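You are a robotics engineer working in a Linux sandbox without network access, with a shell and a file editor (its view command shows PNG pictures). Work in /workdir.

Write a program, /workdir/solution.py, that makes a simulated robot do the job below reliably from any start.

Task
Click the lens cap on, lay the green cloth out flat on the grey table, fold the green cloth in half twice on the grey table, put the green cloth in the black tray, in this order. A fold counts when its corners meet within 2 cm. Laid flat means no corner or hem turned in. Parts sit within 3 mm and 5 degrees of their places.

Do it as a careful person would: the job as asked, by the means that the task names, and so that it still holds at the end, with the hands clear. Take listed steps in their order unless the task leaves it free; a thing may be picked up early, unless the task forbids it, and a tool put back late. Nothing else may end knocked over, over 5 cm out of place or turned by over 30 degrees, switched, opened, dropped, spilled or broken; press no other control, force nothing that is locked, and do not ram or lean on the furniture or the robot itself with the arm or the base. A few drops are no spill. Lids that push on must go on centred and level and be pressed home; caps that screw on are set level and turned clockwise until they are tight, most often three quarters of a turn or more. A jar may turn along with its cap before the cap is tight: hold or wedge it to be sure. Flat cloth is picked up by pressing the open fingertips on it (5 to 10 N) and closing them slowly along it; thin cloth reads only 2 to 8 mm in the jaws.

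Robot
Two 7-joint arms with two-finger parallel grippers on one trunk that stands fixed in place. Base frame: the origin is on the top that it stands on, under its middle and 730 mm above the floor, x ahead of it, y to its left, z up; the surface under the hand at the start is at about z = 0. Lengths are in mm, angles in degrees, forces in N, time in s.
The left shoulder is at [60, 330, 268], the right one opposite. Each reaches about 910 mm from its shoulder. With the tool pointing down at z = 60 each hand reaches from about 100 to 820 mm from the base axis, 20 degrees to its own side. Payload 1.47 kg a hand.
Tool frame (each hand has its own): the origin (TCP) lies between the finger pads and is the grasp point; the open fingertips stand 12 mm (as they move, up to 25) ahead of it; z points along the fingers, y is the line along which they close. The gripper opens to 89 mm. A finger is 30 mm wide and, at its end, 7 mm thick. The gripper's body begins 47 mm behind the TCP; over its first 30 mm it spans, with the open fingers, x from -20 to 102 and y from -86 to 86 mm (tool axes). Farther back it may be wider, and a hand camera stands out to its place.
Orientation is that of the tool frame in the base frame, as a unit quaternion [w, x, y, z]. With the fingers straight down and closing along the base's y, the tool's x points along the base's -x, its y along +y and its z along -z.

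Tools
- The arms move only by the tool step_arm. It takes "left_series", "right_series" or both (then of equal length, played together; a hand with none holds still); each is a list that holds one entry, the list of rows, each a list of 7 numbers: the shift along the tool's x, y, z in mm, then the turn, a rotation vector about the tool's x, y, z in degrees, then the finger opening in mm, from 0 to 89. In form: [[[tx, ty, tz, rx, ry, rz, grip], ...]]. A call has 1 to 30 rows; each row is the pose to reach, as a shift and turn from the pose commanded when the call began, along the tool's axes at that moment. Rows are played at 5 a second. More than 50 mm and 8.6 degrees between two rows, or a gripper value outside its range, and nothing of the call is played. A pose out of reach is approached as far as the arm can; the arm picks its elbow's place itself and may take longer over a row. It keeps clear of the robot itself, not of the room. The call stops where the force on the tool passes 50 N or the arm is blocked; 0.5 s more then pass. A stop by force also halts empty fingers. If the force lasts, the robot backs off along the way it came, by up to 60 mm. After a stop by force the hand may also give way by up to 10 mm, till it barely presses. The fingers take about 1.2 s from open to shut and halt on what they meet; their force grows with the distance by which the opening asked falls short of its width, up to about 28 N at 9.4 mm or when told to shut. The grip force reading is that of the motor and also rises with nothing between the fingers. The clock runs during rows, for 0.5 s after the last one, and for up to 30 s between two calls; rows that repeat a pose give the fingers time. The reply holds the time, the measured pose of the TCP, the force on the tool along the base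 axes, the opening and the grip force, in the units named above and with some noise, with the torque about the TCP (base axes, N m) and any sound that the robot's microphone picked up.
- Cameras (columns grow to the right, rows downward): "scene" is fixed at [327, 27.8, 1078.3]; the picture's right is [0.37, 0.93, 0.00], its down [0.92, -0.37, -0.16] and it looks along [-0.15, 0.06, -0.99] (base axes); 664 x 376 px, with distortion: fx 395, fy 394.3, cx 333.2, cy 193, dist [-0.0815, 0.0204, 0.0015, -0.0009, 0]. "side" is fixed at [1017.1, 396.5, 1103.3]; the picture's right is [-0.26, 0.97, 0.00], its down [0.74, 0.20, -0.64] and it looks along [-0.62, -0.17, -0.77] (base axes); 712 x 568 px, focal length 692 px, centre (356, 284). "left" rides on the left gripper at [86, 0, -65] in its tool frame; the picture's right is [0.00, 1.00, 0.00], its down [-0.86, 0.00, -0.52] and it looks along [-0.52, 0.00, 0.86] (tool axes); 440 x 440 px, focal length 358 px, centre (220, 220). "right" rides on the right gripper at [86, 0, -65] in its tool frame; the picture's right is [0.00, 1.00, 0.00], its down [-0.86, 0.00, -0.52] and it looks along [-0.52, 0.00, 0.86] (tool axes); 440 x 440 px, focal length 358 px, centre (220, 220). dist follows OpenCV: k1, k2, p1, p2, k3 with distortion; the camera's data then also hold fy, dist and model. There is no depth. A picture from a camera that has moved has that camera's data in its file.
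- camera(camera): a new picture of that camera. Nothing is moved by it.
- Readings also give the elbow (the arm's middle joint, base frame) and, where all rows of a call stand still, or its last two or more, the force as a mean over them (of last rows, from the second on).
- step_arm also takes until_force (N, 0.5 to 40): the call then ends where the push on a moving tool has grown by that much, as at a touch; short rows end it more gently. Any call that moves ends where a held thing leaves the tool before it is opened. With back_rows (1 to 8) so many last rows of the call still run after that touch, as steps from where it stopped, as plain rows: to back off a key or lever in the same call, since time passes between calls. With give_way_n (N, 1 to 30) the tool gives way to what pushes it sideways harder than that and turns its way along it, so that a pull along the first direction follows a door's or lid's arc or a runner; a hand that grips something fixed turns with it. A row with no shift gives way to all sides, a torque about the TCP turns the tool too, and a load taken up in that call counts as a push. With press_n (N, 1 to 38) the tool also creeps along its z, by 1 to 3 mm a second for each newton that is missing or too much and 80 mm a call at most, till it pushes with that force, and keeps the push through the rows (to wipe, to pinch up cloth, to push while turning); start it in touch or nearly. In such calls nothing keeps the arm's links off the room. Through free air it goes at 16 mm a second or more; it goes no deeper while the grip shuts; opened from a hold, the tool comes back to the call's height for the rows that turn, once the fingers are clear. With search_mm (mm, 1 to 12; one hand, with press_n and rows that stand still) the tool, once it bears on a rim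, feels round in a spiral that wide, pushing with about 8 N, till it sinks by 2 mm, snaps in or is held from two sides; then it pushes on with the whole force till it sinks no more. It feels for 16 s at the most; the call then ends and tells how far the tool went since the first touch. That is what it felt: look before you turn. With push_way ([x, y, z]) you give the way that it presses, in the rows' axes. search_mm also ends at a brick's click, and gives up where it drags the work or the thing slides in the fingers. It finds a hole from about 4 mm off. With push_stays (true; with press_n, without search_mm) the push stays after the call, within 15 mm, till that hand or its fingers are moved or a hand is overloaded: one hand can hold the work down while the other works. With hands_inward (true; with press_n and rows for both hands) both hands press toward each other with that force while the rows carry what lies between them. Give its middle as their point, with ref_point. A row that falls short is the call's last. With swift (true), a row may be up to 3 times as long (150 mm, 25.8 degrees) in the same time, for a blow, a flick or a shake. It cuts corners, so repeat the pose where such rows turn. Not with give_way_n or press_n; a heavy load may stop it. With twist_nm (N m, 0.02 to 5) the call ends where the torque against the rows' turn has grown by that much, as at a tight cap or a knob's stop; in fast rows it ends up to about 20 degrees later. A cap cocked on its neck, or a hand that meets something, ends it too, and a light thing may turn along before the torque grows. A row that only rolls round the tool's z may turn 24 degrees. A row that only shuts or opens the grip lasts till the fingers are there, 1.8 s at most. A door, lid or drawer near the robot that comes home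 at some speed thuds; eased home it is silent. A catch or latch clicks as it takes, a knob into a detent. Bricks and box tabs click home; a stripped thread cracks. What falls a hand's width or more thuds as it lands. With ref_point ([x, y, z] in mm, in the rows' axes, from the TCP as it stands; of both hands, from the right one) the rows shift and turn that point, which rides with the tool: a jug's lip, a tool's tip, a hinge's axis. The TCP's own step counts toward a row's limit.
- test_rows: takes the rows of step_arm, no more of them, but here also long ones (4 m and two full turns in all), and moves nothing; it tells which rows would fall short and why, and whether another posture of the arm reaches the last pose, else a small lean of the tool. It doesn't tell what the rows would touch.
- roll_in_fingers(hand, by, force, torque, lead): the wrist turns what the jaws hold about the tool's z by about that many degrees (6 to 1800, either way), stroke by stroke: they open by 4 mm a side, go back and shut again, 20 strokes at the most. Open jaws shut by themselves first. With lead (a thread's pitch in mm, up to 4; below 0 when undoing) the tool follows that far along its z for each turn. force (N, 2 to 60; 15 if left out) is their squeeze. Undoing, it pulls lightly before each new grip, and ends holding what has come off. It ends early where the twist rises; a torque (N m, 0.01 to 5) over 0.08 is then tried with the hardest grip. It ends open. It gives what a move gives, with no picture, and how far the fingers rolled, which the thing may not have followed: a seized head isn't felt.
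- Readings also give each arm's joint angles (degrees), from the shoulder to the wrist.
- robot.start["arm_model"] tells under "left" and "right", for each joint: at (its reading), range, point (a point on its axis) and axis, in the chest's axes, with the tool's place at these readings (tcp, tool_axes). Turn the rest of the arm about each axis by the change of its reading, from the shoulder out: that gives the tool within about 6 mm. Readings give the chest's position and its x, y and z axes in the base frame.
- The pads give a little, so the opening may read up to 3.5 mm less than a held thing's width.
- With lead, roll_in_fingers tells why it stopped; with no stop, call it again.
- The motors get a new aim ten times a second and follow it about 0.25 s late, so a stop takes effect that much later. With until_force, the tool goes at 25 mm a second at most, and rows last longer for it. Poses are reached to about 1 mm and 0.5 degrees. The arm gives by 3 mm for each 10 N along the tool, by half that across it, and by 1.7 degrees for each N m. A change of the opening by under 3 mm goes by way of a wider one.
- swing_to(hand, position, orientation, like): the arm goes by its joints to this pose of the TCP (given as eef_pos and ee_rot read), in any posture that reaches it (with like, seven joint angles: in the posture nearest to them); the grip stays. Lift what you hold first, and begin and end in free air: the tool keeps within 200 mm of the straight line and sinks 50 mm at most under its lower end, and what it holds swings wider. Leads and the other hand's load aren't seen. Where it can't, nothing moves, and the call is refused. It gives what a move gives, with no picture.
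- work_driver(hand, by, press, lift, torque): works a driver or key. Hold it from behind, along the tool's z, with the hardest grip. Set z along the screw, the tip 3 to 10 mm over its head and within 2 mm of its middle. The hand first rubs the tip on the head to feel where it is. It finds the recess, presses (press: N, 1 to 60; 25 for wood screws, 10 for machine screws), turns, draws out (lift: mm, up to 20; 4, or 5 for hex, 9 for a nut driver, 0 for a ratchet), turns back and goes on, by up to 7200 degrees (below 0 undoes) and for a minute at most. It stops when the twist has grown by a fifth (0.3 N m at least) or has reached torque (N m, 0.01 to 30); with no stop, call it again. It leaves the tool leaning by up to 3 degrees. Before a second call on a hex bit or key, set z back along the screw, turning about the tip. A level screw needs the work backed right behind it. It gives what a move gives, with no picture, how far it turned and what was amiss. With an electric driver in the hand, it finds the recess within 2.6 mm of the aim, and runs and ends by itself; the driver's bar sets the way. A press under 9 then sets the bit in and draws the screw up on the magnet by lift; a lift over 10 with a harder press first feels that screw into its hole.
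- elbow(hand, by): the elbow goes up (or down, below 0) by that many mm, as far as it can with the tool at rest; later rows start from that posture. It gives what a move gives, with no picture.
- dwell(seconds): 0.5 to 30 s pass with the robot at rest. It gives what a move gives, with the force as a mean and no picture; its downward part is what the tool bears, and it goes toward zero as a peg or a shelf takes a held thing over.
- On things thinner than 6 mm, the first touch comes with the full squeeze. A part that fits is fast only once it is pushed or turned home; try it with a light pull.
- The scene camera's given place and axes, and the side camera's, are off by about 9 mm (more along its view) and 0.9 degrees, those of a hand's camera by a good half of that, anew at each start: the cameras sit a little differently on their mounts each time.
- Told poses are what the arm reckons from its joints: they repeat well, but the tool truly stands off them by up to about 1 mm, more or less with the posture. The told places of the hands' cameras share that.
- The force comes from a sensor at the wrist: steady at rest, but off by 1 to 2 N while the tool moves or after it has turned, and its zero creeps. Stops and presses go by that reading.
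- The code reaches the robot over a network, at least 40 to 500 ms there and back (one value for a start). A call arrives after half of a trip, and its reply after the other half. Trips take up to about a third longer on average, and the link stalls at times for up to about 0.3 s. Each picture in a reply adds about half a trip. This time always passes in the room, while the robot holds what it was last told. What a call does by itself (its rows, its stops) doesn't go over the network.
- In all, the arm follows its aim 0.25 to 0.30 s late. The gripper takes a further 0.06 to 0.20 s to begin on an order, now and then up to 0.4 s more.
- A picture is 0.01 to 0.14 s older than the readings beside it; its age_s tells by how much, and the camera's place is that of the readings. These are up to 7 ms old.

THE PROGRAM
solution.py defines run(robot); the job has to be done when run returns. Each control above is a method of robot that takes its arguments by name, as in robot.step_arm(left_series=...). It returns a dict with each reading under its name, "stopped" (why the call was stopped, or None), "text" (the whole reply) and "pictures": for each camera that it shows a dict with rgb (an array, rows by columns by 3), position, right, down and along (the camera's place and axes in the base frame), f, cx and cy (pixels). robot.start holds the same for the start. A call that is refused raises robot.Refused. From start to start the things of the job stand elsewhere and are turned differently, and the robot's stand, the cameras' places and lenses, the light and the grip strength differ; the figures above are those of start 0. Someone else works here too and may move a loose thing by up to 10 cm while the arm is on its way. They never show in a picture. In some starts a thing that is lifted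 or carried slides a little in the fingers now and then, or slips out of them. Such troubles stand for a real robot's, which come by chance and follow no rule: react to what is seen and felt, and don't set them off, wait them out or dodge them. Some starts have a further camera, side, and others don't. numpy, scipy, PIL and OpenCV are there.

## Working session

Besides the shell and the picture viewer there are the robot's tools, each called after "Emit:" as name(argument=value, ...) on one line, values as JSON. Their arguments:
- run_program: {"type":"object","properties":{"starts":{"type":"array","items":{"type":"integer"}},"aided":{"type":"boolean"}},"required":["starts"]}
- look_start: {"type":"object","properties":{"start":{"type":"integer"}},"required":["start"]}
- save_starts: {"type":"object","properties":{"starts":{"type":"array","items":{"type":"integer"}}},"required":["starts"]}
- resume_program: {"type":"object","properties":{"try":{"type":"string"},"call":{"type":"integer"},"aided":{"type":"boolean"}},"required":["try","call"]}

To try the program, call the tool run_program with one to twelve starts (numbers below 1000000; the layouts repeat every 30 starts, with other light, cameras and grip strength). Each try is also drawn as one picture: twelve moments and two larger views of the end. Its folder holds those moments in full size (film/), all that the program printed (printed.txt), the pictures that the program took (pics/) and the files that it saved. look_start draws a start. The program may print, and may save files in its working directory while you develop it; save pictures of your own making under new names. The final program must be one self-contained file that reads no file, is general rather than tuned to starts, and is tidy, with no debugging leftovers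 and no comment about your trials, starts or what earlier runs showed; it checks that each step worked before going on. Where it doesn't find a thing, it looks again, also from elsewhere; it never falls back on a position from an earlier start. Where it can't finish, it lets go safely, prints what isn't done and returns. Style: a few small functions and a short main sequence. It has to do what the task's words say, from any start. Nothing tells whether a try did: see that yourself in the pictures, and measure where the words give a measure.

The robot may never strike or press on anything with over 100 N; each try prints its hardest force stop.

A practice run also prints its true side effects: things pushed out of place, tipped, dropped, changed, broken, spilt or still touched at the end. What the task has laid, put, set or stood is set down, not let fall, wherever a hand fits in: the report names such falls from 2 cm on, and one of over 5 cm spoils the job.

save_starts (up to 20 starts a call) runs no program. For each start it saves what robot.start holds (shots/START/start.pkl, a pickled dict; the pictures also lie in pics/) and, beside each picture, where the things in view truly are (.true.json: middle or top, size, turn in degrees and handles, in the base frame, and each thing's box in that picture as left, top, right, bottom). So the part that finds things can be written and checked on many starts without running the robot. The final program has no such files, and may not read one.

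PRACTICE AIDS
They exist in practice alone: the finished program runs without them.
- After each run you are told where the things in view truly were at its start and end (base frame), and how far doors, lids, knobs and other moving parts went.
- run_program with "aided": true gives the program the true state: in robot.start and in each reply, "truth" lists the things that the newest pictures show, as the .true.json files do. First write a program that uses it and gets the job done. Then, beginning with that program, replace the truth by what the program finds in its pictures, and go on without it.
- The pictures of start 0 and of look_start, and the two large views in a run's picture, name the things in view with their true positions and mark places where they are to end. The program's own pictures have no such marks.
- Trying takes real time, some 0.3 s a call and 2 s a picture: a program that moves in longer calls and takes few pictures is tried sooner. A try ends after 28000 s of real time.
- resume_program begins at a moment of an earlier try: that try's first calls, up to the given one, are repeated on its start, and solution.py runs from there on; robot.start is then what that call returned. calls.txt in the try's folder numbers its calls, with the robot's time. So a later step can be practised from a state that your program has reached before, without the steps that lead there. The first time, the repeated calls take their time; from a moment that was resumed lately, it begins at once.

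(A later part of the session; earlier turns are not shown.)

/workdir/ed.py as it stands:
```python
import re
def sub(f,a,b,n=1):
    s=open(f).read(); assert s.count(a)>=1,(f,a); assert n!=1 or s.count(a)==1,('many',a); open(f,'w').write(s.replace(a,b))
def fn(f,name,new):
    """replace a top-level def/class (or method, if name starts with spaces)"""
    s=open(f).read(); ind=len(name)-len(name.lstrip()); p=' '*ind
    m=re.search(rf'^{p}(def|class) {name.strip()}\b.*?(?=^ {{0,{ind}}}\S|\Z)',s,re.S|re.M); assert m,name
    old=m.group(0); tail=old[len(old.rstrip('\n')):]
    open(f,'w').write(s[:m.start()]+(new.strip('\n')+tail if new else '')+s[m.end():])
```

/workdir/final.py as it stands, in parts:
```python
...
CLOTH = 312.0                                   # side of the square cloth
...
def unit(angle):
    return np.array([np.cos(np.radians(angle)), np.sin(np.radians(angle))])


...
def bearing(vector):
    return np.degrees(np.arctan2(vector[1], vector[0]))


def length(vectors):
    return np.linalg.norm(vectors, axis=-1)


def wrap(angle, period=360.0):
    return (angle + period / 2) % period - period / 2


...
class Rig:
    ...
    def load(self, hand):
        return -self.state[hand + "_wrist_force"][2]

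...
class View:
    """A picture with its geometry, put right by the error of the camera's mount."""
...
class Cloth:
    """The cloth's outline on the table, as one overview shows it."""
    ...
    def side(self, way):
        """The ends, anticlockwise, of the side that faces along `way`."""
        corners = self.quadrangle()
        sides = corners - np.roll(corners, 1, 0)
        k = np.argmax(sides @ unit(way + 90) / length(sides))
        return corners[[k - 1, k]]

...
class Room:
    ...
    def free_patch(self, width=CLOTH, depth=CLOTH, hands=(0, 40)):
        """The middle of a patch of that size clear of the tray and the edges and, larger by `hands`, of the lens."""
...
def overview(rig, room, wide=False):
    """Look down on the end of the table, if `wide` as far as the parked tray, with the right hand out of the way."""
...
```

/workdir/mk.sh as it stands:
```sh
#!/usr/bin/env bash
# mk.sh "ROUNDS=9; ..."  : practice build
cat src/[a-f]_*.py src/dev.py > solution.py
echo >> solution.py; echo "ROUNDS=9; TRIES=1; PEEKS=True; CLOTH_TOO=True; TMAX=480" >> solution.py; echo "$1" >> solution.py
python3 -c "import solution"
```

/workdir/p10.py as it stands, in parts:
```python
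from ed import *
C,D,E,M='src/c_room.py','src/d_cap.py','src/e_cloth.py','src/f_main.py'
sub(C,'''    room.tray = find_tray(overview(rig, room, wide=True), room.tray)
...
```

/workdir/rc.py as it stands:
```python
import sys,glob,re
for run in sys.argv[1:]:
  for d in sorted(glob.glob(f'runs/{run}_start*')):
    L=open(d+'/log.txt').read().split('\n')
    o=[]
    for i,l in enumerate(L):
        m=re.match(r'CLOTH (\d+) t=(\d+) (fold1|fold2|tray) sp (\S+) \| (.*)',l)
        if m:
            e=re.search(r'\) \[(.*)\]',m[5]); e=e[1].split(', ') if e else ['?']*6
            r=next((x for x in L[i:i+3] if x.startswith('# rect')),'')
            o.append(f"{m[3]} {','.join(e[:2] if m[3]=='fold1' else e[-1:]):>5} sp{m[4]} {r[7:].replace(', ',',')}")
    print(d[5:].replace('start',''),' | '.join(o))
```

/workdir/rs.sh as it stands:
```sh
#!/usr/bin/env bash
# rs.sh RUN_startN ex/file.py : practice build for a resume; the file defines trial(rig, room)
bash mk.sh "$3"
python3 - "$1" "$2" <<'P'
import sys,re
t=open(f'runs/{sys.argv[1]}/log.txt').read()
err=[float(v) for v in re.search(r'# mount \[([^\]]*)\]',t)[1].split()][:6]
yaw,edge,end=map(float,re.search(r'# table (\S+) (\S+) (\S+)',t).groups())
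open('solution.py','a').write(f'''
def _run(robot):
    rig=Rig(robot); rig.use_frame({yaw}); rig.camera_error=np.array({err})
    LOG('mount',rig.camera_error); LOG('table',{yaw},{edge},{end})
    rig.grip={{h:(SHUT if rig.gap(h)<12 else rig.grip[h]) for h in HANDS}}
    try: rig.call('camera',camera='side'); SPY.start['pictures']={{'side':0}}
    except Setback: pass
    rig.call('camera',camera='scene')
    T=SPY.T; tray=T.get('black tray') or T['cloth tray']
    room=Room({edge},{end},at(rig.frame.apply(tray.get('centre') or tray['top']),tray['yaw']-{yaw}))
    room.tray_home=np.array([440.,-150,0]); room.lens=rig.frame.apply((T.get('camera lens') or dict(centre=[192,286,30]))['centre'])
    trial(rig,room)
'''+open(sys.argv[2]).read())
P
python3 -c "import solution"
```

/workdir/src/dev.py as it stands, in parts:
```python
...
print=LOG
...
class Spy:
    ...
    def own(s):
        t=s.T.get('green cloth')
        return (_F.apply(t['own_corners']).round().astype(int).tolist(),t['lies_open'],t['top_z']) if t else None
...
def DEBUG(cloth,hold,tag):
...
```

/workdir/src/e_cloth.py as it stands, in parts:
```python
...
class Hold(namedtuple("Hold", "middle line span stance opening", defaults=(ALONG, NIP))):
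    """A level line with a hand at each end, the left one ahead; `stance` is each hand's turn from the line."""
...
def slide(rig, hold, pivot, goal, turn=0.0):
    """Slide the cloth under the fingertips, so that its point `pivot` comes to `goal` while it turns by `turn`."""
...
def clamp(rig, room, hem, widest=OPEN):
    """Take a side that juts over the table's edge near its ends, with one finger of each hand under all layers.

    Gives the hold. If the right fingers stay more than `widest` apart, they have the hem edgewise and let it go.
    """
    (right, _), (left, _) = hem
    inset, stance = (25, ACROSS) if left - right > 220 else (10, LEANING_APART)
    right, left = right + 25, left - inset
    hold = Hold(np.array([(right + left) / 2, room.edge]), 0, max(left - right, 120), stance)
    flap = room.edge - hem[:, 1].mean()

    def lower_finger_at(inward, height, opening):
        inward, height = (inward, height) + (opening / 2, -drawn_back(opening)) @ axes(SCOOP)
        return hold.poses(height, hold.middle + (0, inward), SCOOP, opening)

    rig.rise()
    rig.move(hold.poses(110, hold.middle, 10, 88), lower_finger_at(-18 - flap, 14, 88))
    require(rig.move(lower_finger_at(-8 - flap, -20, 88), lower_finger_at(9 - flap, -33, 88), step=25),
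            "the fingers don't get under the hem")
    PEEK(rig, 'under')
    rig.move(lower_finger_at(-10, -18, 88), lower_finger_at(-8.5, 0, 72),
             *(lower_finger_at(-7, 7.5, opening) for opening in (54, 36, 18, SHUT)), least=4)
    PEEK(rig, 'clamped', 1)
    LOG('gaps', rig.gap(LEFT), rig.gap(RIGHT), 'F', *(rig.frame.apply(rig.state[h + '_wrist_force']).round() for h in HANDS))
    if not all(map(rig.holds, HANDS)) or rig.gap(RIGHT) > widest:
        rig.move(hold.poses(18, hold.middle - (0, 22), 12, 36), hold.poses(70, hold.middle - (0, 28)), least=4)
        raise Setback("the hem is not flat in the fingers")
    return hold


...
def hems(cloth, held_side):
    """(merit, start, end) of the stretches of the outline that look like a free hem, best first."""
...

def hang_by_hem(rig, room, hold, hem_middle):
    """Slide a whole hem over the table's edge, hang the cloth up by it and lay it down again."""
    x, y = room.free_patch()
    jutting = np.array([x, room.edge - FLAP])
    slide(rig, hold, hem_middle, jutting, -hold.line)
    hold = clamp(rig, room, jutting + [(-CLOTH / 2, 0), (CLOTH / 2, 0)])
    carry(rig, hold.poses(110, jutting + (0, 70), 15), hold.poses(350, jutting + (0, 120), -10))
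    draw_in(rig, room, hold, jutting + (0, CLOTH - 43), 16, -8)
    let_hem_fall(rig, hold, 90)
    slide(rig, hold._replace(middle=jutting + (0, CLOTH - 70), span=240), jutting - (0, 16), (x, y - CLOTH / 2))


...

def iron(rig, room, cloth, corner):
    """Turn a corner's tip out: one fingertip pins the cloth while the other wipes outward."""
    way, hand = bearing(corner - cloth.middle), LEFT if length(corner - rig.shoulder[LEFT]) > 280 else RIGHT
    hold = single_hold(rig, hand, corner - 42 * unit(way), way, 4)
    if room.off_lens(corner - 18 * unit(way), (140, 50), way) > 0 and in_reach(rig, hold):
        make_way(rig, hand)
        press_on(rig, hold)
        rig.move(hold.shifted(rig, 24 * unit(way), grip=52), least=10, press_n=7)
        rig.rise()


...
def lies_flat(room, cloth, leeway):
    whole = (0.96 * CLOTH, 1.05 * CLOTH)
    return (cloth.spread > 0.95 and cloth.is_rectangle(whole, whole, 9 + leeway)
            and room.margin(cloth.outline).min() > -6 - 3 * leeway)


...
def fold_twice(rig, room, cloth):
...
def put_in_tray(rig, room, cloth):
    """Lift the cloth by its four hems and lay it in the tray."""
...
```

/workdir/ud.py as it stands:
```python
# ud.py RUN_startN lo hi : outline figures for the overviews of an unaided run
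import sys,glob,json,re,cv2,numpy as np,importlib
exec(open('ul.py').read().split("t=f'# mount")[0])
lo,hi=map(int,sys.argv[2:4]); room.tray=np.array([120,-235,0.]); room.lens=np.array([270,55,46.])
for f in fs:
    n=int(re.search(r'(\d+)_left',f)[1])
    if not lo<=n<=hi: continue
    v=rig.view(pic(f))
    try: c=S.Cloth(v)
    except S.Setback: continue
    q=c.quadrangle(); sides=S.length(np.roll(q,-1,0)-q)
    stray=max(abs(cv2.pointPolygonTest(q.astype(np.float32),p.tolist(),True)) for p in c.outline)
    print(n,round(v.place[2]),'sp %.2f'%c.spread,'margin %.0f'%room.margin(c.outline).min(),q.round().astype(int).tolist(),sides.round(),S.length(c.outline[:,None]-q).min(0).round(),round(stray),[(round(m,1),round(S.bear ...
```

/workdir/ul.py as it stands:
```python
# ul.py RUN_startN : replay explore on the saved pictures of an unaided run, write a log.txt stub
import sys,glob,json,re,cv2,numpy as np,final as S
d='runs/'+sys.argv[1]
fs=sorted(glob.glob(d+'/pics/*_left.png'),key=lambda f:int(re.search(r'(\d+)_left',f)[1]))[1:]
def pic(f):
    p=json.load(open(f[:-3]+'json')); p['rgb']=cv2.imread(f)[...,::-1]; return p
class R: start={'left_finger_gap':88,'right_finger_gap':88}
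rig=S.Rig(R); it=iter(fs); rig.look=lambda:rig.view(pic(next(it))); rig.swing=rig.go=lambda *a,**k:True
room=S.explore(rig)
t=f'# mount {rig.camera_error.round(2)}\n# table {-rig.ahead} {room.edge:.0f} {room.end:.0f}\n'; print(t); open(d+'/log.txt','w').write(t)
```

```bash
cd /workdir && awk '/CLOTH 167/{s=1} /CLOTH 209/{print; s=0} s' runs/044_start130/log.txt | grep -E "^(#|CLOTH|PEEK)" | cut -c1-160; cat > v/m.py <<'EOF'
import sys,glob,cv2,numpy as np
ims=[]
for a in sys.argv[1:]:
    d,lo,hi=a.split(':')
    for f in sorted(glob.glob(f'runs/{d}/d*.jpg')):
        if int(lo)<=int(f[-7:-4])<=int(hi):
            im=cv2.imread(f); t=im[-45:,50:450]; im=im[:,130:630].copy(); im[-45:,:400]=t; ims.append(cv2.resize(im,(400,416)))
C=4
while len(ims)%C: ims.append(ims[0]*0)
cv2.imwrite('v/a.png',np.vstack([np.hstack(ims[i:i+C]) for i in range(0,len(ims),C)]))
EOF
python3 v/m.py 044_start130:167:209 044_start91:130:238; grep -E "^(# rect|CLOTH)" runs/044_start91/log.txt | sed -n 4,22p | cut -c1-150
```

```text
CLOTH 167 t=347 flat sp 1.02 | ([[610, -7, 3], [302, -2, 4], [291, -315, 1], [608, -320, 1]], 0.99, 10.0) 
# edge [[-164.9, 26.7], [149.6, 26.4]] 0.0
CLOTH 176 t=365 fold-edge sp 1.00 | ([[618, -33, 3], [306, -29, 5], [299, -334, -12], [615, -344, -8]], 0.98, 9.0) [306, 311, 312, 316, 439, 441]
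# edge [[-156.9, 0.2], [157.6, 2.2]] -0.4
# gaps 1.9 10.0 F [ 0. -0. -1.] [-1.  1.  1.]
# Trying again: the hem is not flat in the fingers
CLOTH 185 t=388 fold-edge sp 0.95 | ([[616, -39, 3], [303, -40, 5], [301, -336, -18], [614, -346, -17]], 0.95, 7.0) [297, 308, 313, 313, 433, 437]
# edge [[-155.8, -13.4], [158.6, -8.2]] -1.0
CLOTH 194 t=406 fold-edge sp 1.01 | ([[619, -30, 3], [306, -26, 5], [300, -334, -12], [614, -343, -7]], 1.0, 7.0) [309, 313, 313, 314, 441, 442]
# edge [[-155.8, -0.6], [158.7, 1.1]] -0.3
# gaps 1.9 2.7 F [-0.  0. -0.] [-1.  1.  0.]
# fold [463.4 -30.4] -0.2 0.3 315 315 [  4.9 273.3]
# gaps 1.9 2.7
PEEK 200 prepat ([[609, -28, 3], [296, -46, 1], [309, -30, 12], [618, -28, 5]], 0.51, 14.0) max 323
PEEK 204 patted ([[610, -28, 3], [296, -46, 1], [308, -30, 12], [619, -29, 5]], 0.51, 14.0) max 323
CLOTH 209 t=442 fold1 sp 0.52 | ([[610, -28, 3], [296, -46, 1], [308, -30, 12], [619, -29, 5]], 0.51, 14.0) [9, 23, 302, 311, 315, 323]
CLOTH 101 t=185 hem 2.65 315 sp 0.85 | ([[320, -272, 5], [331, -38, 3], [608, -57, 6], [624, -247, 24]], 0.83, 24.0) 
# rect [310, 314, 314, 318] 22 15
CLOTH 128 t=240 iron sp 1.01 | ([[304, 3, 17], [286, -301, 1], [597, -322, 1], [585, -31, 1]], 0.98, 17.0) 
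# rect [312, 315, 316, 317] 20 14
CLOTH 139 t=256 hem 3.59 311 sp 1.02 | ([[306, 9, 12], [289, -299, 1], [600, -320, 1], [591, -28, 1]], 0.99, 12.0) 
# rect [312, 315, 318, 318] 20 14
CLOTH 166 t=311 iron sp 1.03 | ([[296, -317, 1], [303, -4, 8], [612, -5, 1], [583, -295, 6]], 0.99, 9.0) 
# rect [313, 315, 316, 317] 16 13
CLOTH 177 t=328 comb 3.40 311 sp 1.03 | ([[298, -319, 1], [303, -4, 8], [613, -6, 1], [589, -305, 17]], 0.99, 17.0) 
# rect [314, 316, 317, 318] 17 13
CLOTH 189 t=350 iron sp 1.03 | ([[304, -324, 1], [300, -11, 8], [612, -2, 1], [595, -300, 16]], 1.0, 16.0) 
# rect [314, 315, 317, 317] 13 9
CLOTH 200 t=367 hem 2.70 301 sp 1.03 | ([[306, -325, 1], [301, -13, 8], [614, -4, 1], [602, -305, 24]], 0.99, 24.0) 
# rect [315, 315, 316, 318] 16 12
CLOTH 227 t=418 iron sp 1.03 | ([[308, -5, 6], [306, -320, 1], [622, -320, 1], [601, -20, 1]], 0.99, 10.0) 
# rect [315, 316, 317, 317] 13 9
CLOTH 238 t=434 flat sp 1.03 | ([[308, -4, 6], [308, -319, 1], [622, -320, 1], [606, -18, 1]], 0.98, 7.0) 
CLOTH 247 t=451 fold-edge sp 1.01 | ([[301, -35, 6], [298, -347, -8], [613, -349, -9], [600, -49, 1]], 0.98, 7.0) [299, 300, 312, 315, 424, 443]
CLOTH 262 t=484 fold1 sp 0.52 | ([[298, -40, 5], [304, -38, 12], [614, -45, 8], [600, -52, 1]], 0.51, 16.0) [9, 17, 297, 302, 310, 316]
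```

View /workdir/v/a.png

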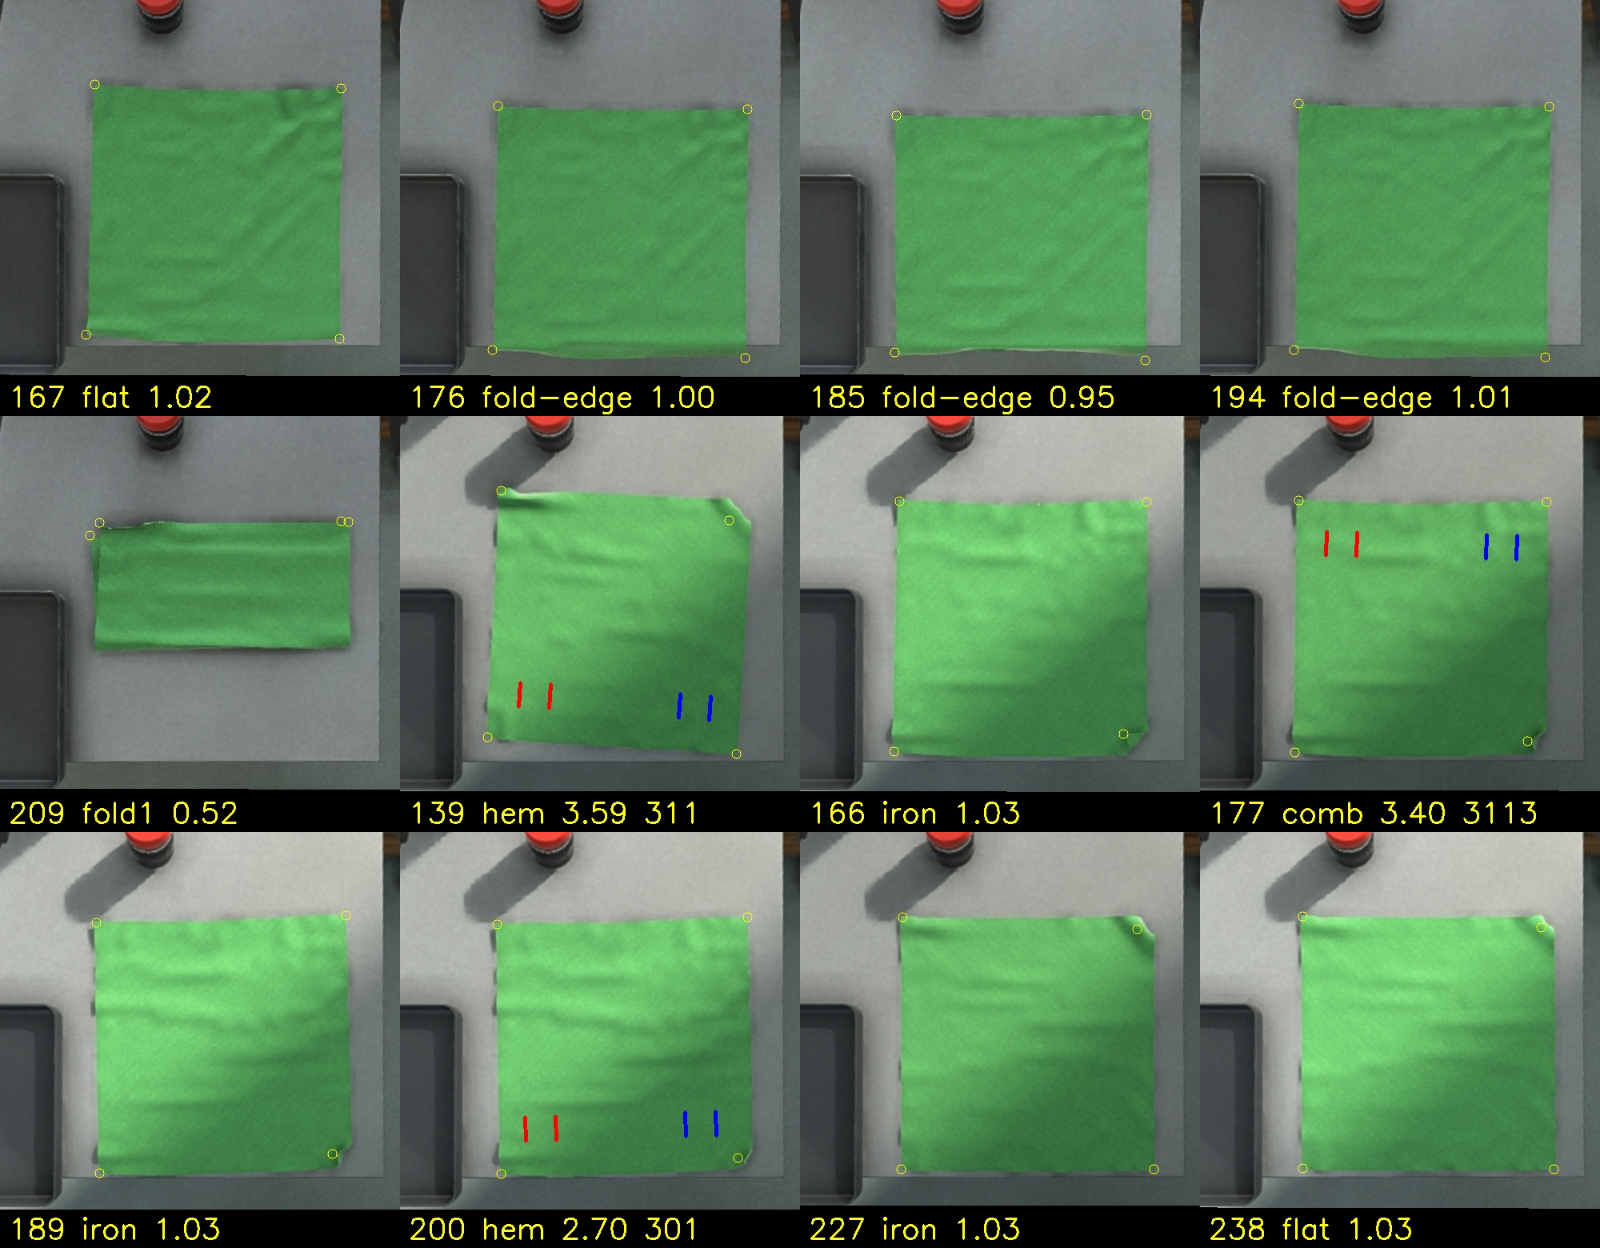

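```bash
cd /workdir && python3 rc.py 044; python3 rc.py 040; for s in 92 126; do grep CLOTH runs/044_start$s/log.txt | grep -E "sp 0.(6|7|8)" | cut -c1-50; done; python3 v/m.py 044_start92:115:185 044_start126:120:175
```

```text
044_121 fold1  4,16 sp0.51 [154,157,316,316] 5 4 | fold2    12 sp0.26 [153,156,159,159] 5 4 | tray    15 sp0.28 [160,161,165,167] 9 6
044_126 
044_129 fold1   3,6 sp0.50 [153,155,312,312] 4 4 | fold2     5 sp0.25 [153,153,155,158] 3 2 | tray     5 sp0.27 [159,161,161,163] 4 3
044_130 fold1  9,23 sp0.52 [157,158,318,322] 11 11 | fold2    22 sp0.26 [150,156,161,162] 7 5 | tray    24 sp0.27 [161,161,163,163] 8 6
044_75 fold1  6,11 sp0.51 [154,160,315,317] 5 4 | fold2    10 sp0.25 [155,155,158,158] 5 4 | tray    10 sp0.27 [153,161,163,169] 6 4
044_77 fold1   5,9 sp0.51 [153,159,310,315] 3 4 | fold2    10 sp0.26 [156,158,159,159] 5 4 | tray    12 sp0.28 [162,163,165,166] 7 5
044_85 fold1   4,8 sp0.51 [155,158,314,317] 3 3 | fold2    10 sp0.26 [157,157,160,160] 5 4 | tray     9 sp0.27 [161,162,162,163] 4 3
044_86 fold1   5,9 sp0.50 [153,157,311,315] 4 3 | fold2    15 sp0.25 [153,155,156,158] 3 2 | tray    15 sp0.27 [161,161,162,163] 6 4
044_90 fold1  5,13 sp0.51 [152,158,315,317] 6 5 | fold2    17 sp0.26 [155,156,157,164] 5 4 | tray    15 sp0.27 [160,161,161,163] 5 6
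044_91 fold1  9,17 sp0.52 [155,156,319,319] 4 4 | fold2    19 sp0.26 [156,158,158,160] 4 3 | tray    21 sp0.28 [164,165,165,168] 4 3
044_92 fold1   6,7 sp0.51 [154,157,313,317] 3 3 | fold2    15 sp0.26 [157,158,159,160] 7 5 | tray    18 sp0.27 [158,159,162,163] 5 3
044_93 
040_64 fold1   4,4 sp0.50 [151,158,310,317] 3 3 | fold2     9 sp0.26 [157,157,160,160] 6 4 | tray    12 sp0.27 [159,159,162,168] 5 4
040_68 fold1  3,12 sp0.51 [154,156,312,316] 3 4 | fold2    14 sp0.26 [158,159,159,159] 9 7 | tray    13 sp0.27 [160,161,164,165] 9 7
040_69 fold1   7,9 sp0.51 [157,157,312,319] 4 3 | fold2    11 sp0.26 [157,158,158,159] 6 5 | tray     8 sp0.26 [153,158,162,162] 5 4
040_70 fold1   4,6 sp0.51 [156,156,312,318] 3 3 | fold2    10 sp0.26 [153,157,159,159] 4 3 | tray     9 sp0.28 [162,164,166,166] 5 4
040_71 fold1   5,7 sp0.51 [155,158,315,316] 4 4 | fold2    10 sp0.26 [156,157,158,160] 4 2 | tray    14 sp0.28 [161,161,164,167] 7 5
040_75 fold1 12,20 sp0.51 [155,155,314,316] 5 3 | fold2    14 sp0.26 [156,157,158,159] 4 3 | tray    18 sp0.28 [160,161,165,166] 6 4
040_76 fold1  4,10 sp0.50 [153,154,310,319] 5 3 | fold2    14 sp0.26 [155,158,158,158] 4 4 | tray    14 sp0.28 [163,163,163,167] 4 3
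040_77 fold1  3,18 sp0.50 [151,158,307,316] 4 4 | fold2    19 sp0.26 [155,158,159,159] 7 5 | tray    23 sp0.28 [160,162,162,171] 11 10
040_79 fold1   4,6 sp0.50 [153,155,310,317] 4 4 | fold2     8 sp0.26 [157,158,159,159] 5 3 | tray     7 sp0.27 [159,162,163,166] 4 3
040_80 
040_81 fold1   4,4 sp0.51 [153,157,312,320] 14 10
040_83 fold1  7,11 sp0.51 [156,159,311,319] 4 3 | fold2     9 sp0.26 [157,157,158,159] 3 3 | tray     8 sp0.27 [155,160,162,166] 5 4
CLOTH 119 t=210 tips 2.28 282 sp 0.80 | ([[323, -5
CLOTH 134 t=243 tips 2.14 274 sp 0.80 | ([[319, -2
CLOTH 149 t=278 tips 2.27 284 sp 0.80 | ([[325, -5
CLOTH 164 t=311 tips 2.06 263 sp 0.76 | ([[342, -2
CLOTH 179 t=344 hem 2.01 289 sp 0.78 | ([[320, -59
CLOTH 148 t=331 tips 1.12 210 sp 0.75 | ([[578, -2
CLOTH 163 t=367 tips 1.71 271 sp 0.69 | ([[578, -2
CLOTH 178 t=405 tips 0.00 364 sp 0.65 | ([[583, -3
CLOTH 238 t=565 tips 0.00 267 sp 0.65 | ([[317, -1
CLOTH 268 t=643 tips 0.70 231 sp 0.62 | ([[271, -2
CLOTH 283 t=680 corner sp 0.66 | ([[346, -57, 12],
CLOTH 314 t=760 last sp 0.65 | ([[356, -149, 4], [
```

View /workdir/v/a.png

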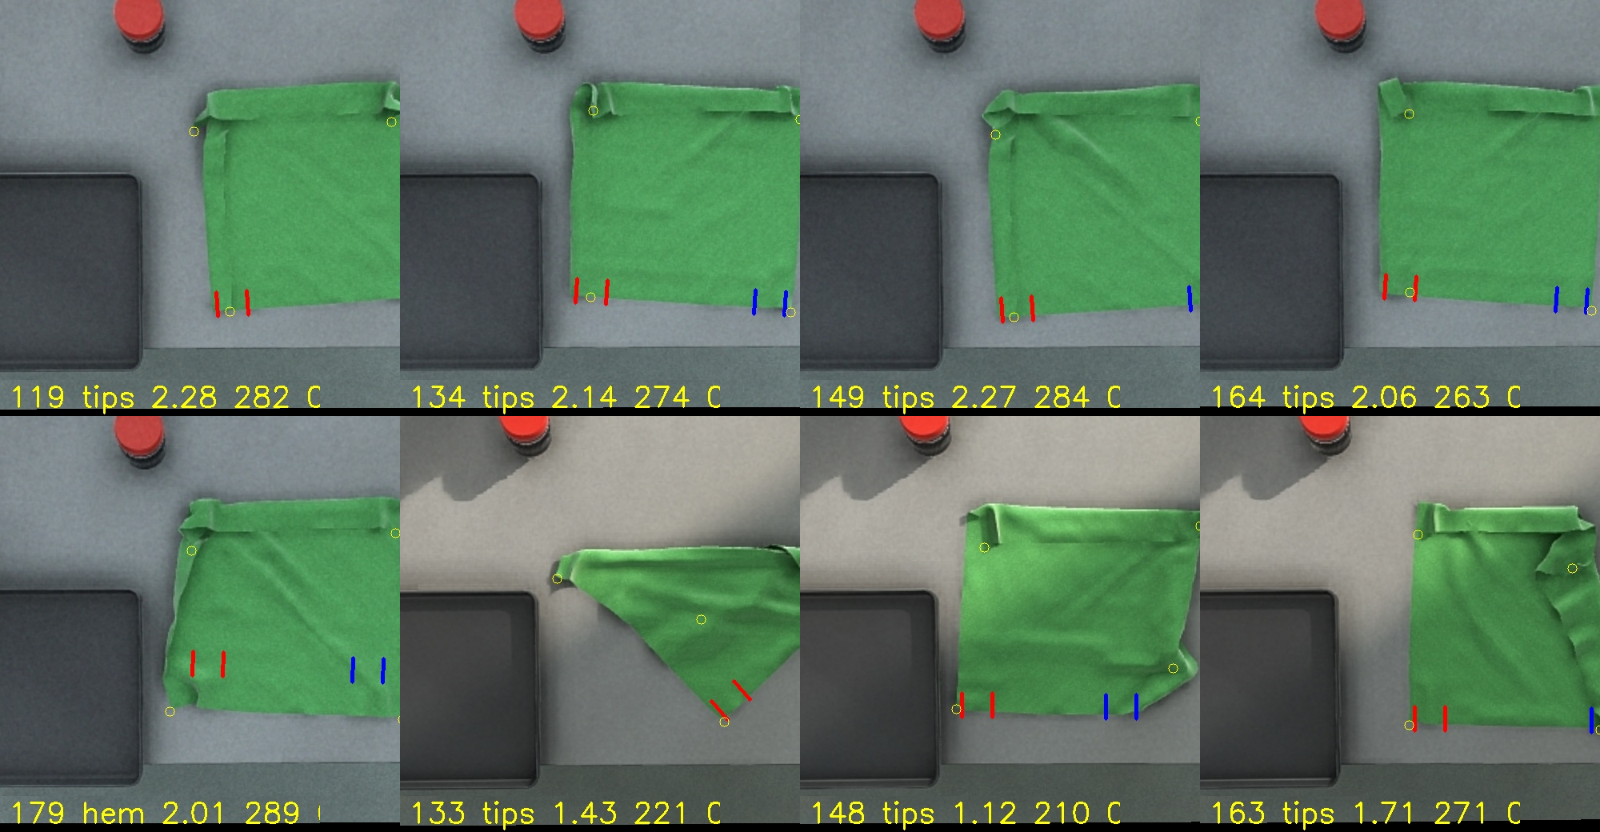

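```bash
cd /workdir && mkdir -p old/src10 && cp src/* old/src10/ && cat > nc.py <<'EOF'
# cut-off of each corner at "flat" against the true height
import sys,glob,re,pickle,cv2,numpy as np,final as S
R=[]
for run in sys.argv[1].split(','):
  for d in sorted(glob.glob(f'runs/{run}_*')):
    t=open(d+'/log.txt').read(); m=re.search(r'CLOTH (\d+) \S+ flat.*\| \((\[\[.*\]\])',t)
    if not m: continue
    err=np.array([float(v) for v in re.search(r'# mount \[([^\]]*)\]',t)[1].split()][:6]); yaw=float(re.search(r'# table (\S+)',t)[1])
    p=pickle.load(open(f'{d}/p{int(m[1]):03d}_left.pkl','rb'))[0]; p['rgb']=cv2.imdecode(p['rgb'],1)
    c=S.Cloth(S.View(p,S.Rotation.from_euler('z',-yaw,degrees=True),err)); own=np.array(eval(m[2]))
    o=[]
    for q in [*c.side(-90),*c.side(90)]:
        k=own[np.argmin(S.length(own[:,:2]-q))]; o.append(f'{S.length(c.outline-q).min():4.1f} z{k[2]:<2d} i{S.length(k[:2]-q):<3.0f}')
    e=[re.search(rf'CLOTH \d+ \S+ {g} .*\) \[(.*)\]',t) for g in('fold1','fold2','tray')]
    print(f'{d[5:]:13s} b,a,A,B',' | '.join(o),[x and (x[1].split(', ')[1 if i==0 else -1]) for i,x in enumerate(e)])
EOF
python3 nc.py 031,034,039,040,044; python3 ud.py 041_start121 340 360
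```

```text
031_start42   b,a,A,B  4.6 z3  i5   |  5.2 z1  i4   |  0.7 z1  i5   |  0.8 z4  i5   ['16', '17', '16']
031_start43   b,a,A,B  5.0 z3  i3   |  2.5 z9  i4   |  4.1 z1  i5   |  0.9 z13 i8   ['9', '10', '19']
031_start44   b,a,A,B  4.3 z1  i4   |  5.5 z3  i4   |  1.2 z2  i2   |  1.1 z2  i3   ['20', '20', '18']
031_start45   b,a,A,B  5.9 z1  i4   |  2.0 z11 i3   |  0.4 z1  i4   |  0.9 z2  i2   ['14', '17', '19']
031_start46   b,a,A,B  4.1 z1  i3   |  6.6 z1  i6   |  4.7 z1  i3   |  1.7 z8  i1   ['15', '10', '20']
031_start47   b,a,A,B  3.8 z1  i2   |  4.9 z1  i4   |  3.7 z1  i2   |  1.5 z10 i9   ['11', '10', '16']
031_start49   b,a,A,B  3.5 z1  i3   |  4.6 z1  i2   |  2.3 z1  i3   |  0.8 z6  i2   ['7', '12', '11']
031_start50   b,a,A,B  6.0 z1  i5   |  6.7 z8  i7   |  1.3 z12 i4   |  2.0 z13 i8   ['14', '22', '27']
031_start51   b,a,A,B  5.0 z1  i6   |  4.2 z1  i5   |  1.9 z7  i3   |  1.3 z2  i6   ['8', '20', '34']
031_start52   b,a,A,B  5.0 z1  i5   |  5.7 z1  i2   |  1.5 z1  i3   |  1.3 z2  i2   ['7', '10', '13']
031_start53   b,a,A,B  3.6 z1  i4   |  3.7 z1  i4   |  4.5 z1  i3   |  0.6 z12 i4   ['11', '19', '117']
034_start54   b,a,A,B  3.1 z1  i1   |  2.8 z5  i3   |  5.5 z1  i4   |  0.3 z1  i4   ['7', '11', '13']
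034_start55   b,a,A,B  2.1 z1  i2   |  5.5 z13 i7   |  1.3 z1  i2   |  1.5 z1  i3   ['6', '12', '9']
034_start56   b,a,A,B  3.2 z1  i5   |  3.3 z4  i7   |  6.5 z14 i7   |  2.2 z1  i5   ['9', '17', '9']
034_start57   b,a,A,B  3.5 z1  i4   |  3.5 z18 i8   |  3.2 z1  i2   |  0.5 z18 i1   ['10', '18', '27']
034_start59   b,a,A,B  5.4 z1  i6   |  6.8 z12 i12  |  1.6 z1  i2   |  0.9 z4  i6   ['6', '14', '13']
034_start60   b,a,A,B  7.9 z1  i5   |  4.3 z2  i3   |  2.6 z1  i1   |  0.4 z3  i5   ['6', '12', '17']
034_start63   b,a,A,B  2.6 z5  i1   |  5.1 z2  i2   |  2.2 z1  i1   |  2.4 z1  i4   ['4', '12', '17']
034_start72   b,a,A,B  5.4 z5  i5   |  3.1 z1  i5   |  0.8 z11 i4   |  3.1 z1  i1   ['22', '13', '14']
034_start82   b,a,A,B  6.1 z3  i4   |  2.4 z1  i1   |  3.5 z1  i2   |  0.3 z3  i3   ['11', '7', '18']
039_start103  b,a,A,B  8.3 z1  i7   |  3.4 z2  i2   |  3.2 z1  i4   |  0.1 z3  i4   ['11', '10', '9']
039_start61   b,a,A,B  6.8 z1  i7   |  5.7 z8  i8   |  0.6 z18 i5   |  0.6 z7  i3   ['21', '23', '19']
039_start62   b,a,A,B  4.2 z4  i1   |  4.3 z1  i2   |  1.5 z1  i2   |  0.7 z2  i3   ['6', '9', '18']
039_start65   b,a,A,B  6.1 z1  i5   |  1.1 z5  i0   |  5.8 z1  i7   |  1.5 z1  i1   ['7', '24', '21']
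039_start66   b,a,A,B  3.9 z1  i1   |  5.2 z1  i4   |  1.9 z11 i4   |  3.0 z1  i3   ['19', '12', '12']
039_start67   b,a,A,B  3.7 z1  i2   |  5.4 z1  i5   |  0.9 z4  i4   |  1.7 z1  i4   ['22', '11', '10']
039_start74   b,a,A,B  5.8 z1  i6   |  6.1 z1  i6   |  0.7 z10 i3   |  3.0 z15 i3   ['10', '21', '17']
039_start78   b,a,A,B  3.4 z1  i4   |  5.1 z1  i4   |  1.2 z12 i2   |  0.4 z2  i5   ['5', '10', '5']
039_start84   b,a,A,B  3.9 z1  i2   |  5.4 z1  i7   |  1.9 z5  i5   |  1.3 z13 i4   ['12', '18', '16']
039_start87   b,a,A,B  3.9 z1  i1   |  4.7 z1  i1   |  1.2 z16 i6   |  2.5 z1  i2   ['17', '9', '10']
039_start88   b,a,A,B  4.1 z1  i3   |  5.4 z1  i2   |  2.9 z1  i4   |  1.5 z1  i2   ['8', '11', '11']
039_start89   b,a,A,B  5.9 z1  i1   |  6.5 z1  i2   |  2.6 z2  i1   |  0.5 z5  i2   ['19', '16', '17']
040_start64   b,a,A,B  3.6 z1  i1   |  4.9 z4  i1   |  3.9 z1  i2   |  1.0 z12 i1   ['4', '9', '12']
040_start68   b,a,A,B  3.3 z1  i3   |  4.6 z1  i2   |  3.2 z1  i1   |  0.8 z6  i4   ['12', '14', '13']
040_start69   b,a,A,B  6.1 z1  i4   |  4.3 z1  i2   |  1.3 z3  i2   |  1.3 z1  i4   ['9', '11', '8']
040_start70   b,a,A,B  2.6 z3  i3   |  3.2 z1  i1   |  1.3 z15 i3   |  1.1 z5  i2   ['6', '10', '9']
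040_start71   b,a,A,B  1.6 z3  i1   |  1.1 z8  i2   |  2.9 z12 i5   |  1.7 z14 i2   ['7', '10', '14']
040_start75   b,a,A,B  5.5 z1  i2   |  6.8 z1  i4   |  0.3 z12 i6   |  3.4 z5  i4   ['20', '14', '18']
040_start76   b,a,A,B  3.0 z1  i4   |  6.1 z5  i2   |  1.3 z5  i0   |  3.9 z1  i2   ['10', '14', '14']
040_start77   b,a,A,B  4.7 z1  i5   |  4.9 z1  i0   |  1.5 z7  i2   |  5.5 z4  i6   ['18', '19', '23']
040_start79   b,a,A,B  4.0 z1  i1   |  2.6 z1  i3   |  3.4 z13 i6   |  9.0 z23 i18  ['6', '8', '7']
040_start81   b,a,A,B  3.1 z11 i8   |  3.3 z1  i3   |  1.1 z6  i6   |  1.3 z3  i8   ['4', None, None]
040_start83   b,a,A,B  4.7 z1  i2   |  4.7 z1  i1   |  2.6 z1  i3   |  0.5 z3  i4   ['11', '9', '8']
044_start121  b,a,A,B  2.3 z7  i5   |  5.6 z1  i5   |  4.3 z1  i4   |  1.6 z2  i3   ['16', '12', '15']
044_start129  b,a,A,B  0.8 z1  i3   |  2.8 z1  i5   |  6.8 z14 i10  |  0.7 z2  i2   ['6', '5', '5']
044_start130  b,a,A,B  8.8 z1  i8   |  4.1 z1  i3   |  1.1 z3  i3   |  0.1 z4  i5   ['23', '22', '24']
044_start75   b,a,A,B  4.9 z3  i3   |  3.5 z1  i2   |  0.7 z1  i3   |  4.3 z17 i9   ['11', '10', '10']
044_start77   b,a,A,B  3.8 z1  i4   |  5.2 z1  i2   |  4.8 z1  i6   |  0.7 z4  i6   ['9', '10', '12']
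044_start85   b,a,A,B  3.3 z1  i4   |  3.6 z6  i5   |  4.2 z1  i5   |  0.7 z5  i2   ['8', '10', '9']
044_start86   b,a,A,B  3.0 z1  i2   |  2.2 z10 i5   |  0.5 z7  i2   |  0.4 z1  i3   ['9', '15', '15']
044_start90   b,a,A,B  4.5 z1  i3   |  4.4 z1  i2   |  1.6 z11 i1   |  1.2 z1  i2   ['13', '17', '15']
044_start91   b,a,A,B  2.7 z1  i3   |  3.5 z1  i3   | 13.2 z1  i21  |  0.6 z6  i3   ['17', '19', '21']
044_start92   b,a,A,B  4.1 z1  i2   |  2.7 z3  i3   |  0.9 z6  i4   |  6.4 z2  i8   ['7', '15', '18']
344 661 sp 1.02 margin 0 [[295, -325], [610, -325], [607, -11], [297, -8]] [315. 314. 310. 317.] [19.  4.  3.  0.] 14 [(3.6, 178, 308), (3.4, 90, 307), (2.8, -90, 300), (2.5, -3, 309)]
346 542 sp 1.02 margin -1 [[294, -324], [610, -326], [607, -11], [297, -8]] [316. 315. 310. 316.] [16.  4.  2.  0.] 11 [(3.6, 179, 309), (3.4, 90, 309), (2.6, -91, 297), (2.4, -4, 315)]
356 661 sp 1.02 margin -2 [[292, -10], [292, -325], [606, -329], [606, -14]] [315. 314. 315. 314.] [ 2. 11.  6.  2.] 8 [(3.5, 179, 310), (3.2, 89, 307), (3.0, -90, 306), (2.6, -91, 297)]
358 541 sp 1.02 margin -2 [[293, -326], [607, -328], [607, -13], [293, -10]] [314. 315. 314. 315.] [8. 5. 2. 1.] 6 [(3.6, 179, 311), (3.4, 90, 307), (3.1, -90, 309), (2.7, -1, 311)]
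```

```bash
cd /workdir && cat > p11.py <<'EOF'
from ed import *
B,E='src/b_see.py','src/e_cloth.py'
sub(E,"if left - right > 220 else","if left - right > 280 else")
sub(E,'''def hang_by_hem(rig, room, hold, hem_middle):
    """Slide a whole hem over the table's edge, hang the cloth up by it and lay it down again."""''','''def hang_by_hem(rig, room, hold, hem_middle, width):
    """Slide a hem over the table's edge, hang the cloth up by that width of it and lay it down again."""''')
sub(E,"jutting + [(-CLOTH / 2, 0), (CLOTH / 2, 0)]","jutting + [(-width / 2, 0), (width / 2, 0)]")
sub(E,'''def iron(rig''','''def turn_round(rig, room, cloth, turn):
    slide(rig, Hold(cloth.middle, 45 - turn / 2, 210), cloth.middle, room.free_patch(), turn)


def iron(rig''')
EOF
python3 p11.py; cat > ex/g2.py <<'EOF'
def trial(rig,room):
    cloth=Cloth(overview(rig,room)); DEBUG(cloth,None,'before')
    turn_round(rig,room,cloth,wrap(-bearing(np.diff(cloth.side(180),axis=0)[0])))
    cloth=Cloth(overview(rig,room)); DEBUG(cloth,None,'turned'); lies_flat(room,cloth,0)
    iron(rig,room,cloth,cloth.side(90)[0])
    cloth=Cloth(overview(rig,room)); DEBUG(cloth,None,'flat'); lies_flat(room,cloth,0)
    put_in_tray(rig,room,fold_twice(rig,room,cloth))
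EOF
cat > ex/g3.py <<'EOF'
def trial(rig,room):
    cloth=Cloth(overview(rig,room,True))
    _,start,end=hems(cloth,np.array((0,1)))[0]; way, middle = bearing(end - start), (start + end) / 2
    hold = Hold(middle + 55 * unit(way + 90), wrap(way, 180), 150); DEBUG(cloth,hold,'before')
    hang_by_hem(rig,room,hold,middle,3*length(end-start)-2*CLOTH-10)
    cloth=Cloth(overview(rig,room)); DEBUG(cloth,None,'after')
EOF
bash rs.sh 044_start91 ex/g2.py "PEEKS=('prepat','patted')"
```

```text
(no output)
```

Emit:
resume_program(try="044_start91", call=166, aided=true)

```text
start 91: the program ran to its end; ended at 498 s after 96 calls; force stops 0; side effects: cloth tray was pushed out of place; picture: runs/045_start91/film.png
truly, at the start (base frame, mm): camera lens middle [204.0, 321.0, 30.0], turned 68.0 degrees; lens cap middle [204.0, 513.0, 8.0], turned -152.0 degrees; green cloth middle [443.0, 241.0, 24.0], its own corners [[376.0, 219.0, 5.0], [454.0, 250.0, 5.0], [584.0, 273.0, 1.0], [360.0, 304.0, 5.0]], 27% lying open; grey table top [-7.0, 35.0, 0.0], turned 45.0 degrees; cloth tray top [409.0, 209.0, 4.0], turned 40.0 degrees; black tray middle [409.0, 209.0, 15.0], turned 40.0 degrees
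truly, at the end (base frame, mm): camera lens middle [203.0, 322.0, 30.0], turned 68.0 degrees; lens cap middle [203.0, 322.0, 60.0], turned 153.0 degrees; green cloth middle [264.0, -60.0, 10.0], its own corners [[265.0, -162.0, 12.0], [262.0, -166.0, 14.0], [265.0, -162.0, 15.0], [264.0, -143.0, 8.0]], 25% lying open; grey table top [-7.0, 35.0, 0.0], turned 45.0 degrees; cloth tray top [251.0, -82.0, 4.0], turned 45.0 degrees; black tray middle [251.0, -82.0, 15.0], turned 45.0 degrees
```

```bash
cd /workdir; grep -E "^(CLOTH|PEEK|# rect|# Try|# CRA)" runs/045_start91/log.txt | cut -c1-150; sed -n 6,16p runs/045_start91/log.txt | cut -c1-120; python3 v/m.py 045_start91:0:200; bash rs.sh 044_start92 ex/g3.py "PEEKS=True"
```

```text
CLOTH 3 t=311 before sp 1.03 | ([[296, -317, 1], [303, -4, 8], [612, -5, 1], [583, -295, 6]], 0.99, 9.0) 
CLOTH 12 t=331 turned sp 1.02 | ([[612, -312, 1], [300, -307, 12], [300, 3, 1], [583, -25, 6]], 0.97, 12.0) 
# rect [309, 316, 316, 317] 18 13
CLOTH 21 t=344 flat sp 1.02 | ([[613, -312, 1], [300, -307, 12], [300, 3, 1], [593, -17, 12]], 0.97, 16.0) 
# rect [311, 316, 317, 317] 15 11
CLOTH 30 t=361 fold-edge sp 1.02 | ([[611, -349, 1], [296, -347, 7], [298, -33, 1], [591, -54, 12]], 0.98, 16.0) [294, 296, 314, 315, 416, 445]
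PEEK 36 prepat ([[607, -39, 16], [298, -30, 3], [297, -30, 1], [594, -54, 10]], 0.51, 16.0) max 310
PEEK 40 patted ([[607, -39, 14], [297, -31, 3], [296, -30, 1], [595, -53, 9]], 0.51, 14.0) max 311
CLOTH 45 t=392 fold1 sp 0.52 | ([[607, -39, 14], [297, -31, 3], [296, -30, 1], [595, -53, 9]], 0.51, 14.0) [2, 19, 299, 300, 310, 311]
# rect [155, 159, 314, 322] 5 3
CLOTH 54 t=412 fold-edge sp 0.52 | ([[320, -39, 16], [319, -347, -1], [317, -347, -3], [336, -50, 10]], 0.5, 16.0) [3, 20, 298, 298, 308, 309]
PEEK 60 prepat ([[320, -42, 11], [322, -35, 14], [322, -40, 16], [336, -53, 7]], 0.26, 18.0) max 24
PEEK 64 patted ([[320, -42, 9], [323, -35, 11], [322, -40, 13], [335, -54, 5]], 0.25, 18.0) max 23
CLOTH 69 t=445 fold2 sp 0.26 | ([[320, -42, 9], [323, -35, 11], [322, -40, 13], [335, -54, 5]], 0.25, 18.0) [5, 5, 8, 20, 21, 23]
# rect [155, 157, 160, 162] 4 3
CLOTH 79 t=462 fold-edge sp 0.26 | ([[324, -349, 7], [317, -347, 9], [323, -349, 10], [336, -334, 4]], 0.26, 15.0) [3, 6, 8, 19, 21, 24]
PEEK 87 prepat ([[74, -303, 14], [69, -302, 17], [74, -302, 18], [86, -288, 9]], 0.25, 30.0) max 23
PEEK 91 patted ([[73, -302, 12], [68, -303, 14], [73, -302, 15], [86, -288, 8]], 0.25, 30.0) max 24
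CLOTH 96 t=498 tray sp 0.28 | ([[73, -302, 12], [68, -303, 14], [73, -302, 15], [86, -288, 8]], 0.25, 30.0) [3, 5, 5, 20, 20, 24]
# rect [156, 164, 165, 169] 5 4
CLOTH 3 t=311 before sp 1.03 | ([[296, -317, 1], [303, -4, 8], [612, -5, 1], [583, -295, 6]], 0.99, 9.0) 
4 [5s t=314.9] left [558.6, -165.6, 133.6] F [-0.1, -0.3, -0.2] T [0.05, -0.04, 0.01] gap 32.1 0.1 q [34, 5, -28, 128, 3
4 [5s t=314.9] right [350.4, -162.1, 134.5] F [0.2, 0.6, 0.1] T [-0.08, 0.02, 0.01] gap 31.6 0.0 q [26, 26, 36, 104, -18
5 [6s t=316.5] left [560.0, -165.7, 36.2] F [0.1, -0.1, -0.1] T [0.02, -0.01, 0.01] gap 32.1 0.1 q [33, 19, -26, 131, 15
5 [6s t=316.5] right [349.8, -164.0, 36.3] F [0.4, 0.1, -0.4] T [-0.03, 0.07, 0.01] gap 31.6 0.2 q [28, 35, 32, 108, -26
6 [9s t=318.1] left [560.3, -166.3, 26.0] F [-1.1, 1.4, 8.4] T [0.09, 0.01, 0.0] gap 32.1 0.4 q [32, 20, -25, 131, 17, 3
6 [9s t=318.1] right [350.9, -163.3, 26.7] F [-1.0, -0.8, 8.5] T [-0.04, 0.18, 0.0] gap 32.1 1.2 q [29, 36, 31, 108, -26
7 [21s t=321.4] left [458.8, -52.9, 26.2] F [1.5, -0.4, 6.2] T [0.01, -0.06, 0.01] gap 32.1 0.4 q [47, -5, -41, 162, -9,
7 [21s t=321.4] right [458.7, -262.1, 27.0] F [-1.4, -0.3, 7.7] T [0.04, 0.08, 0.0] gap 32.1 0.5 q [20, 57, 40, 77, -39,
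8 [24s t=323.4] left [456.4, -50.6, 147.0] F [-0.3, -0.1, 0.0] T [0.03, -0.04, 0.01] gap 32.1 0.1 q [38, -31, -30, 156, 
8 [24s t=323.4] right [456.4, -263.0, 144.8] F [0.4, -0.3, 0.1] T [0.05, 0.08, 0.0] gap 31.6 0.0 q [19, 48, 44, 73, -32,
```

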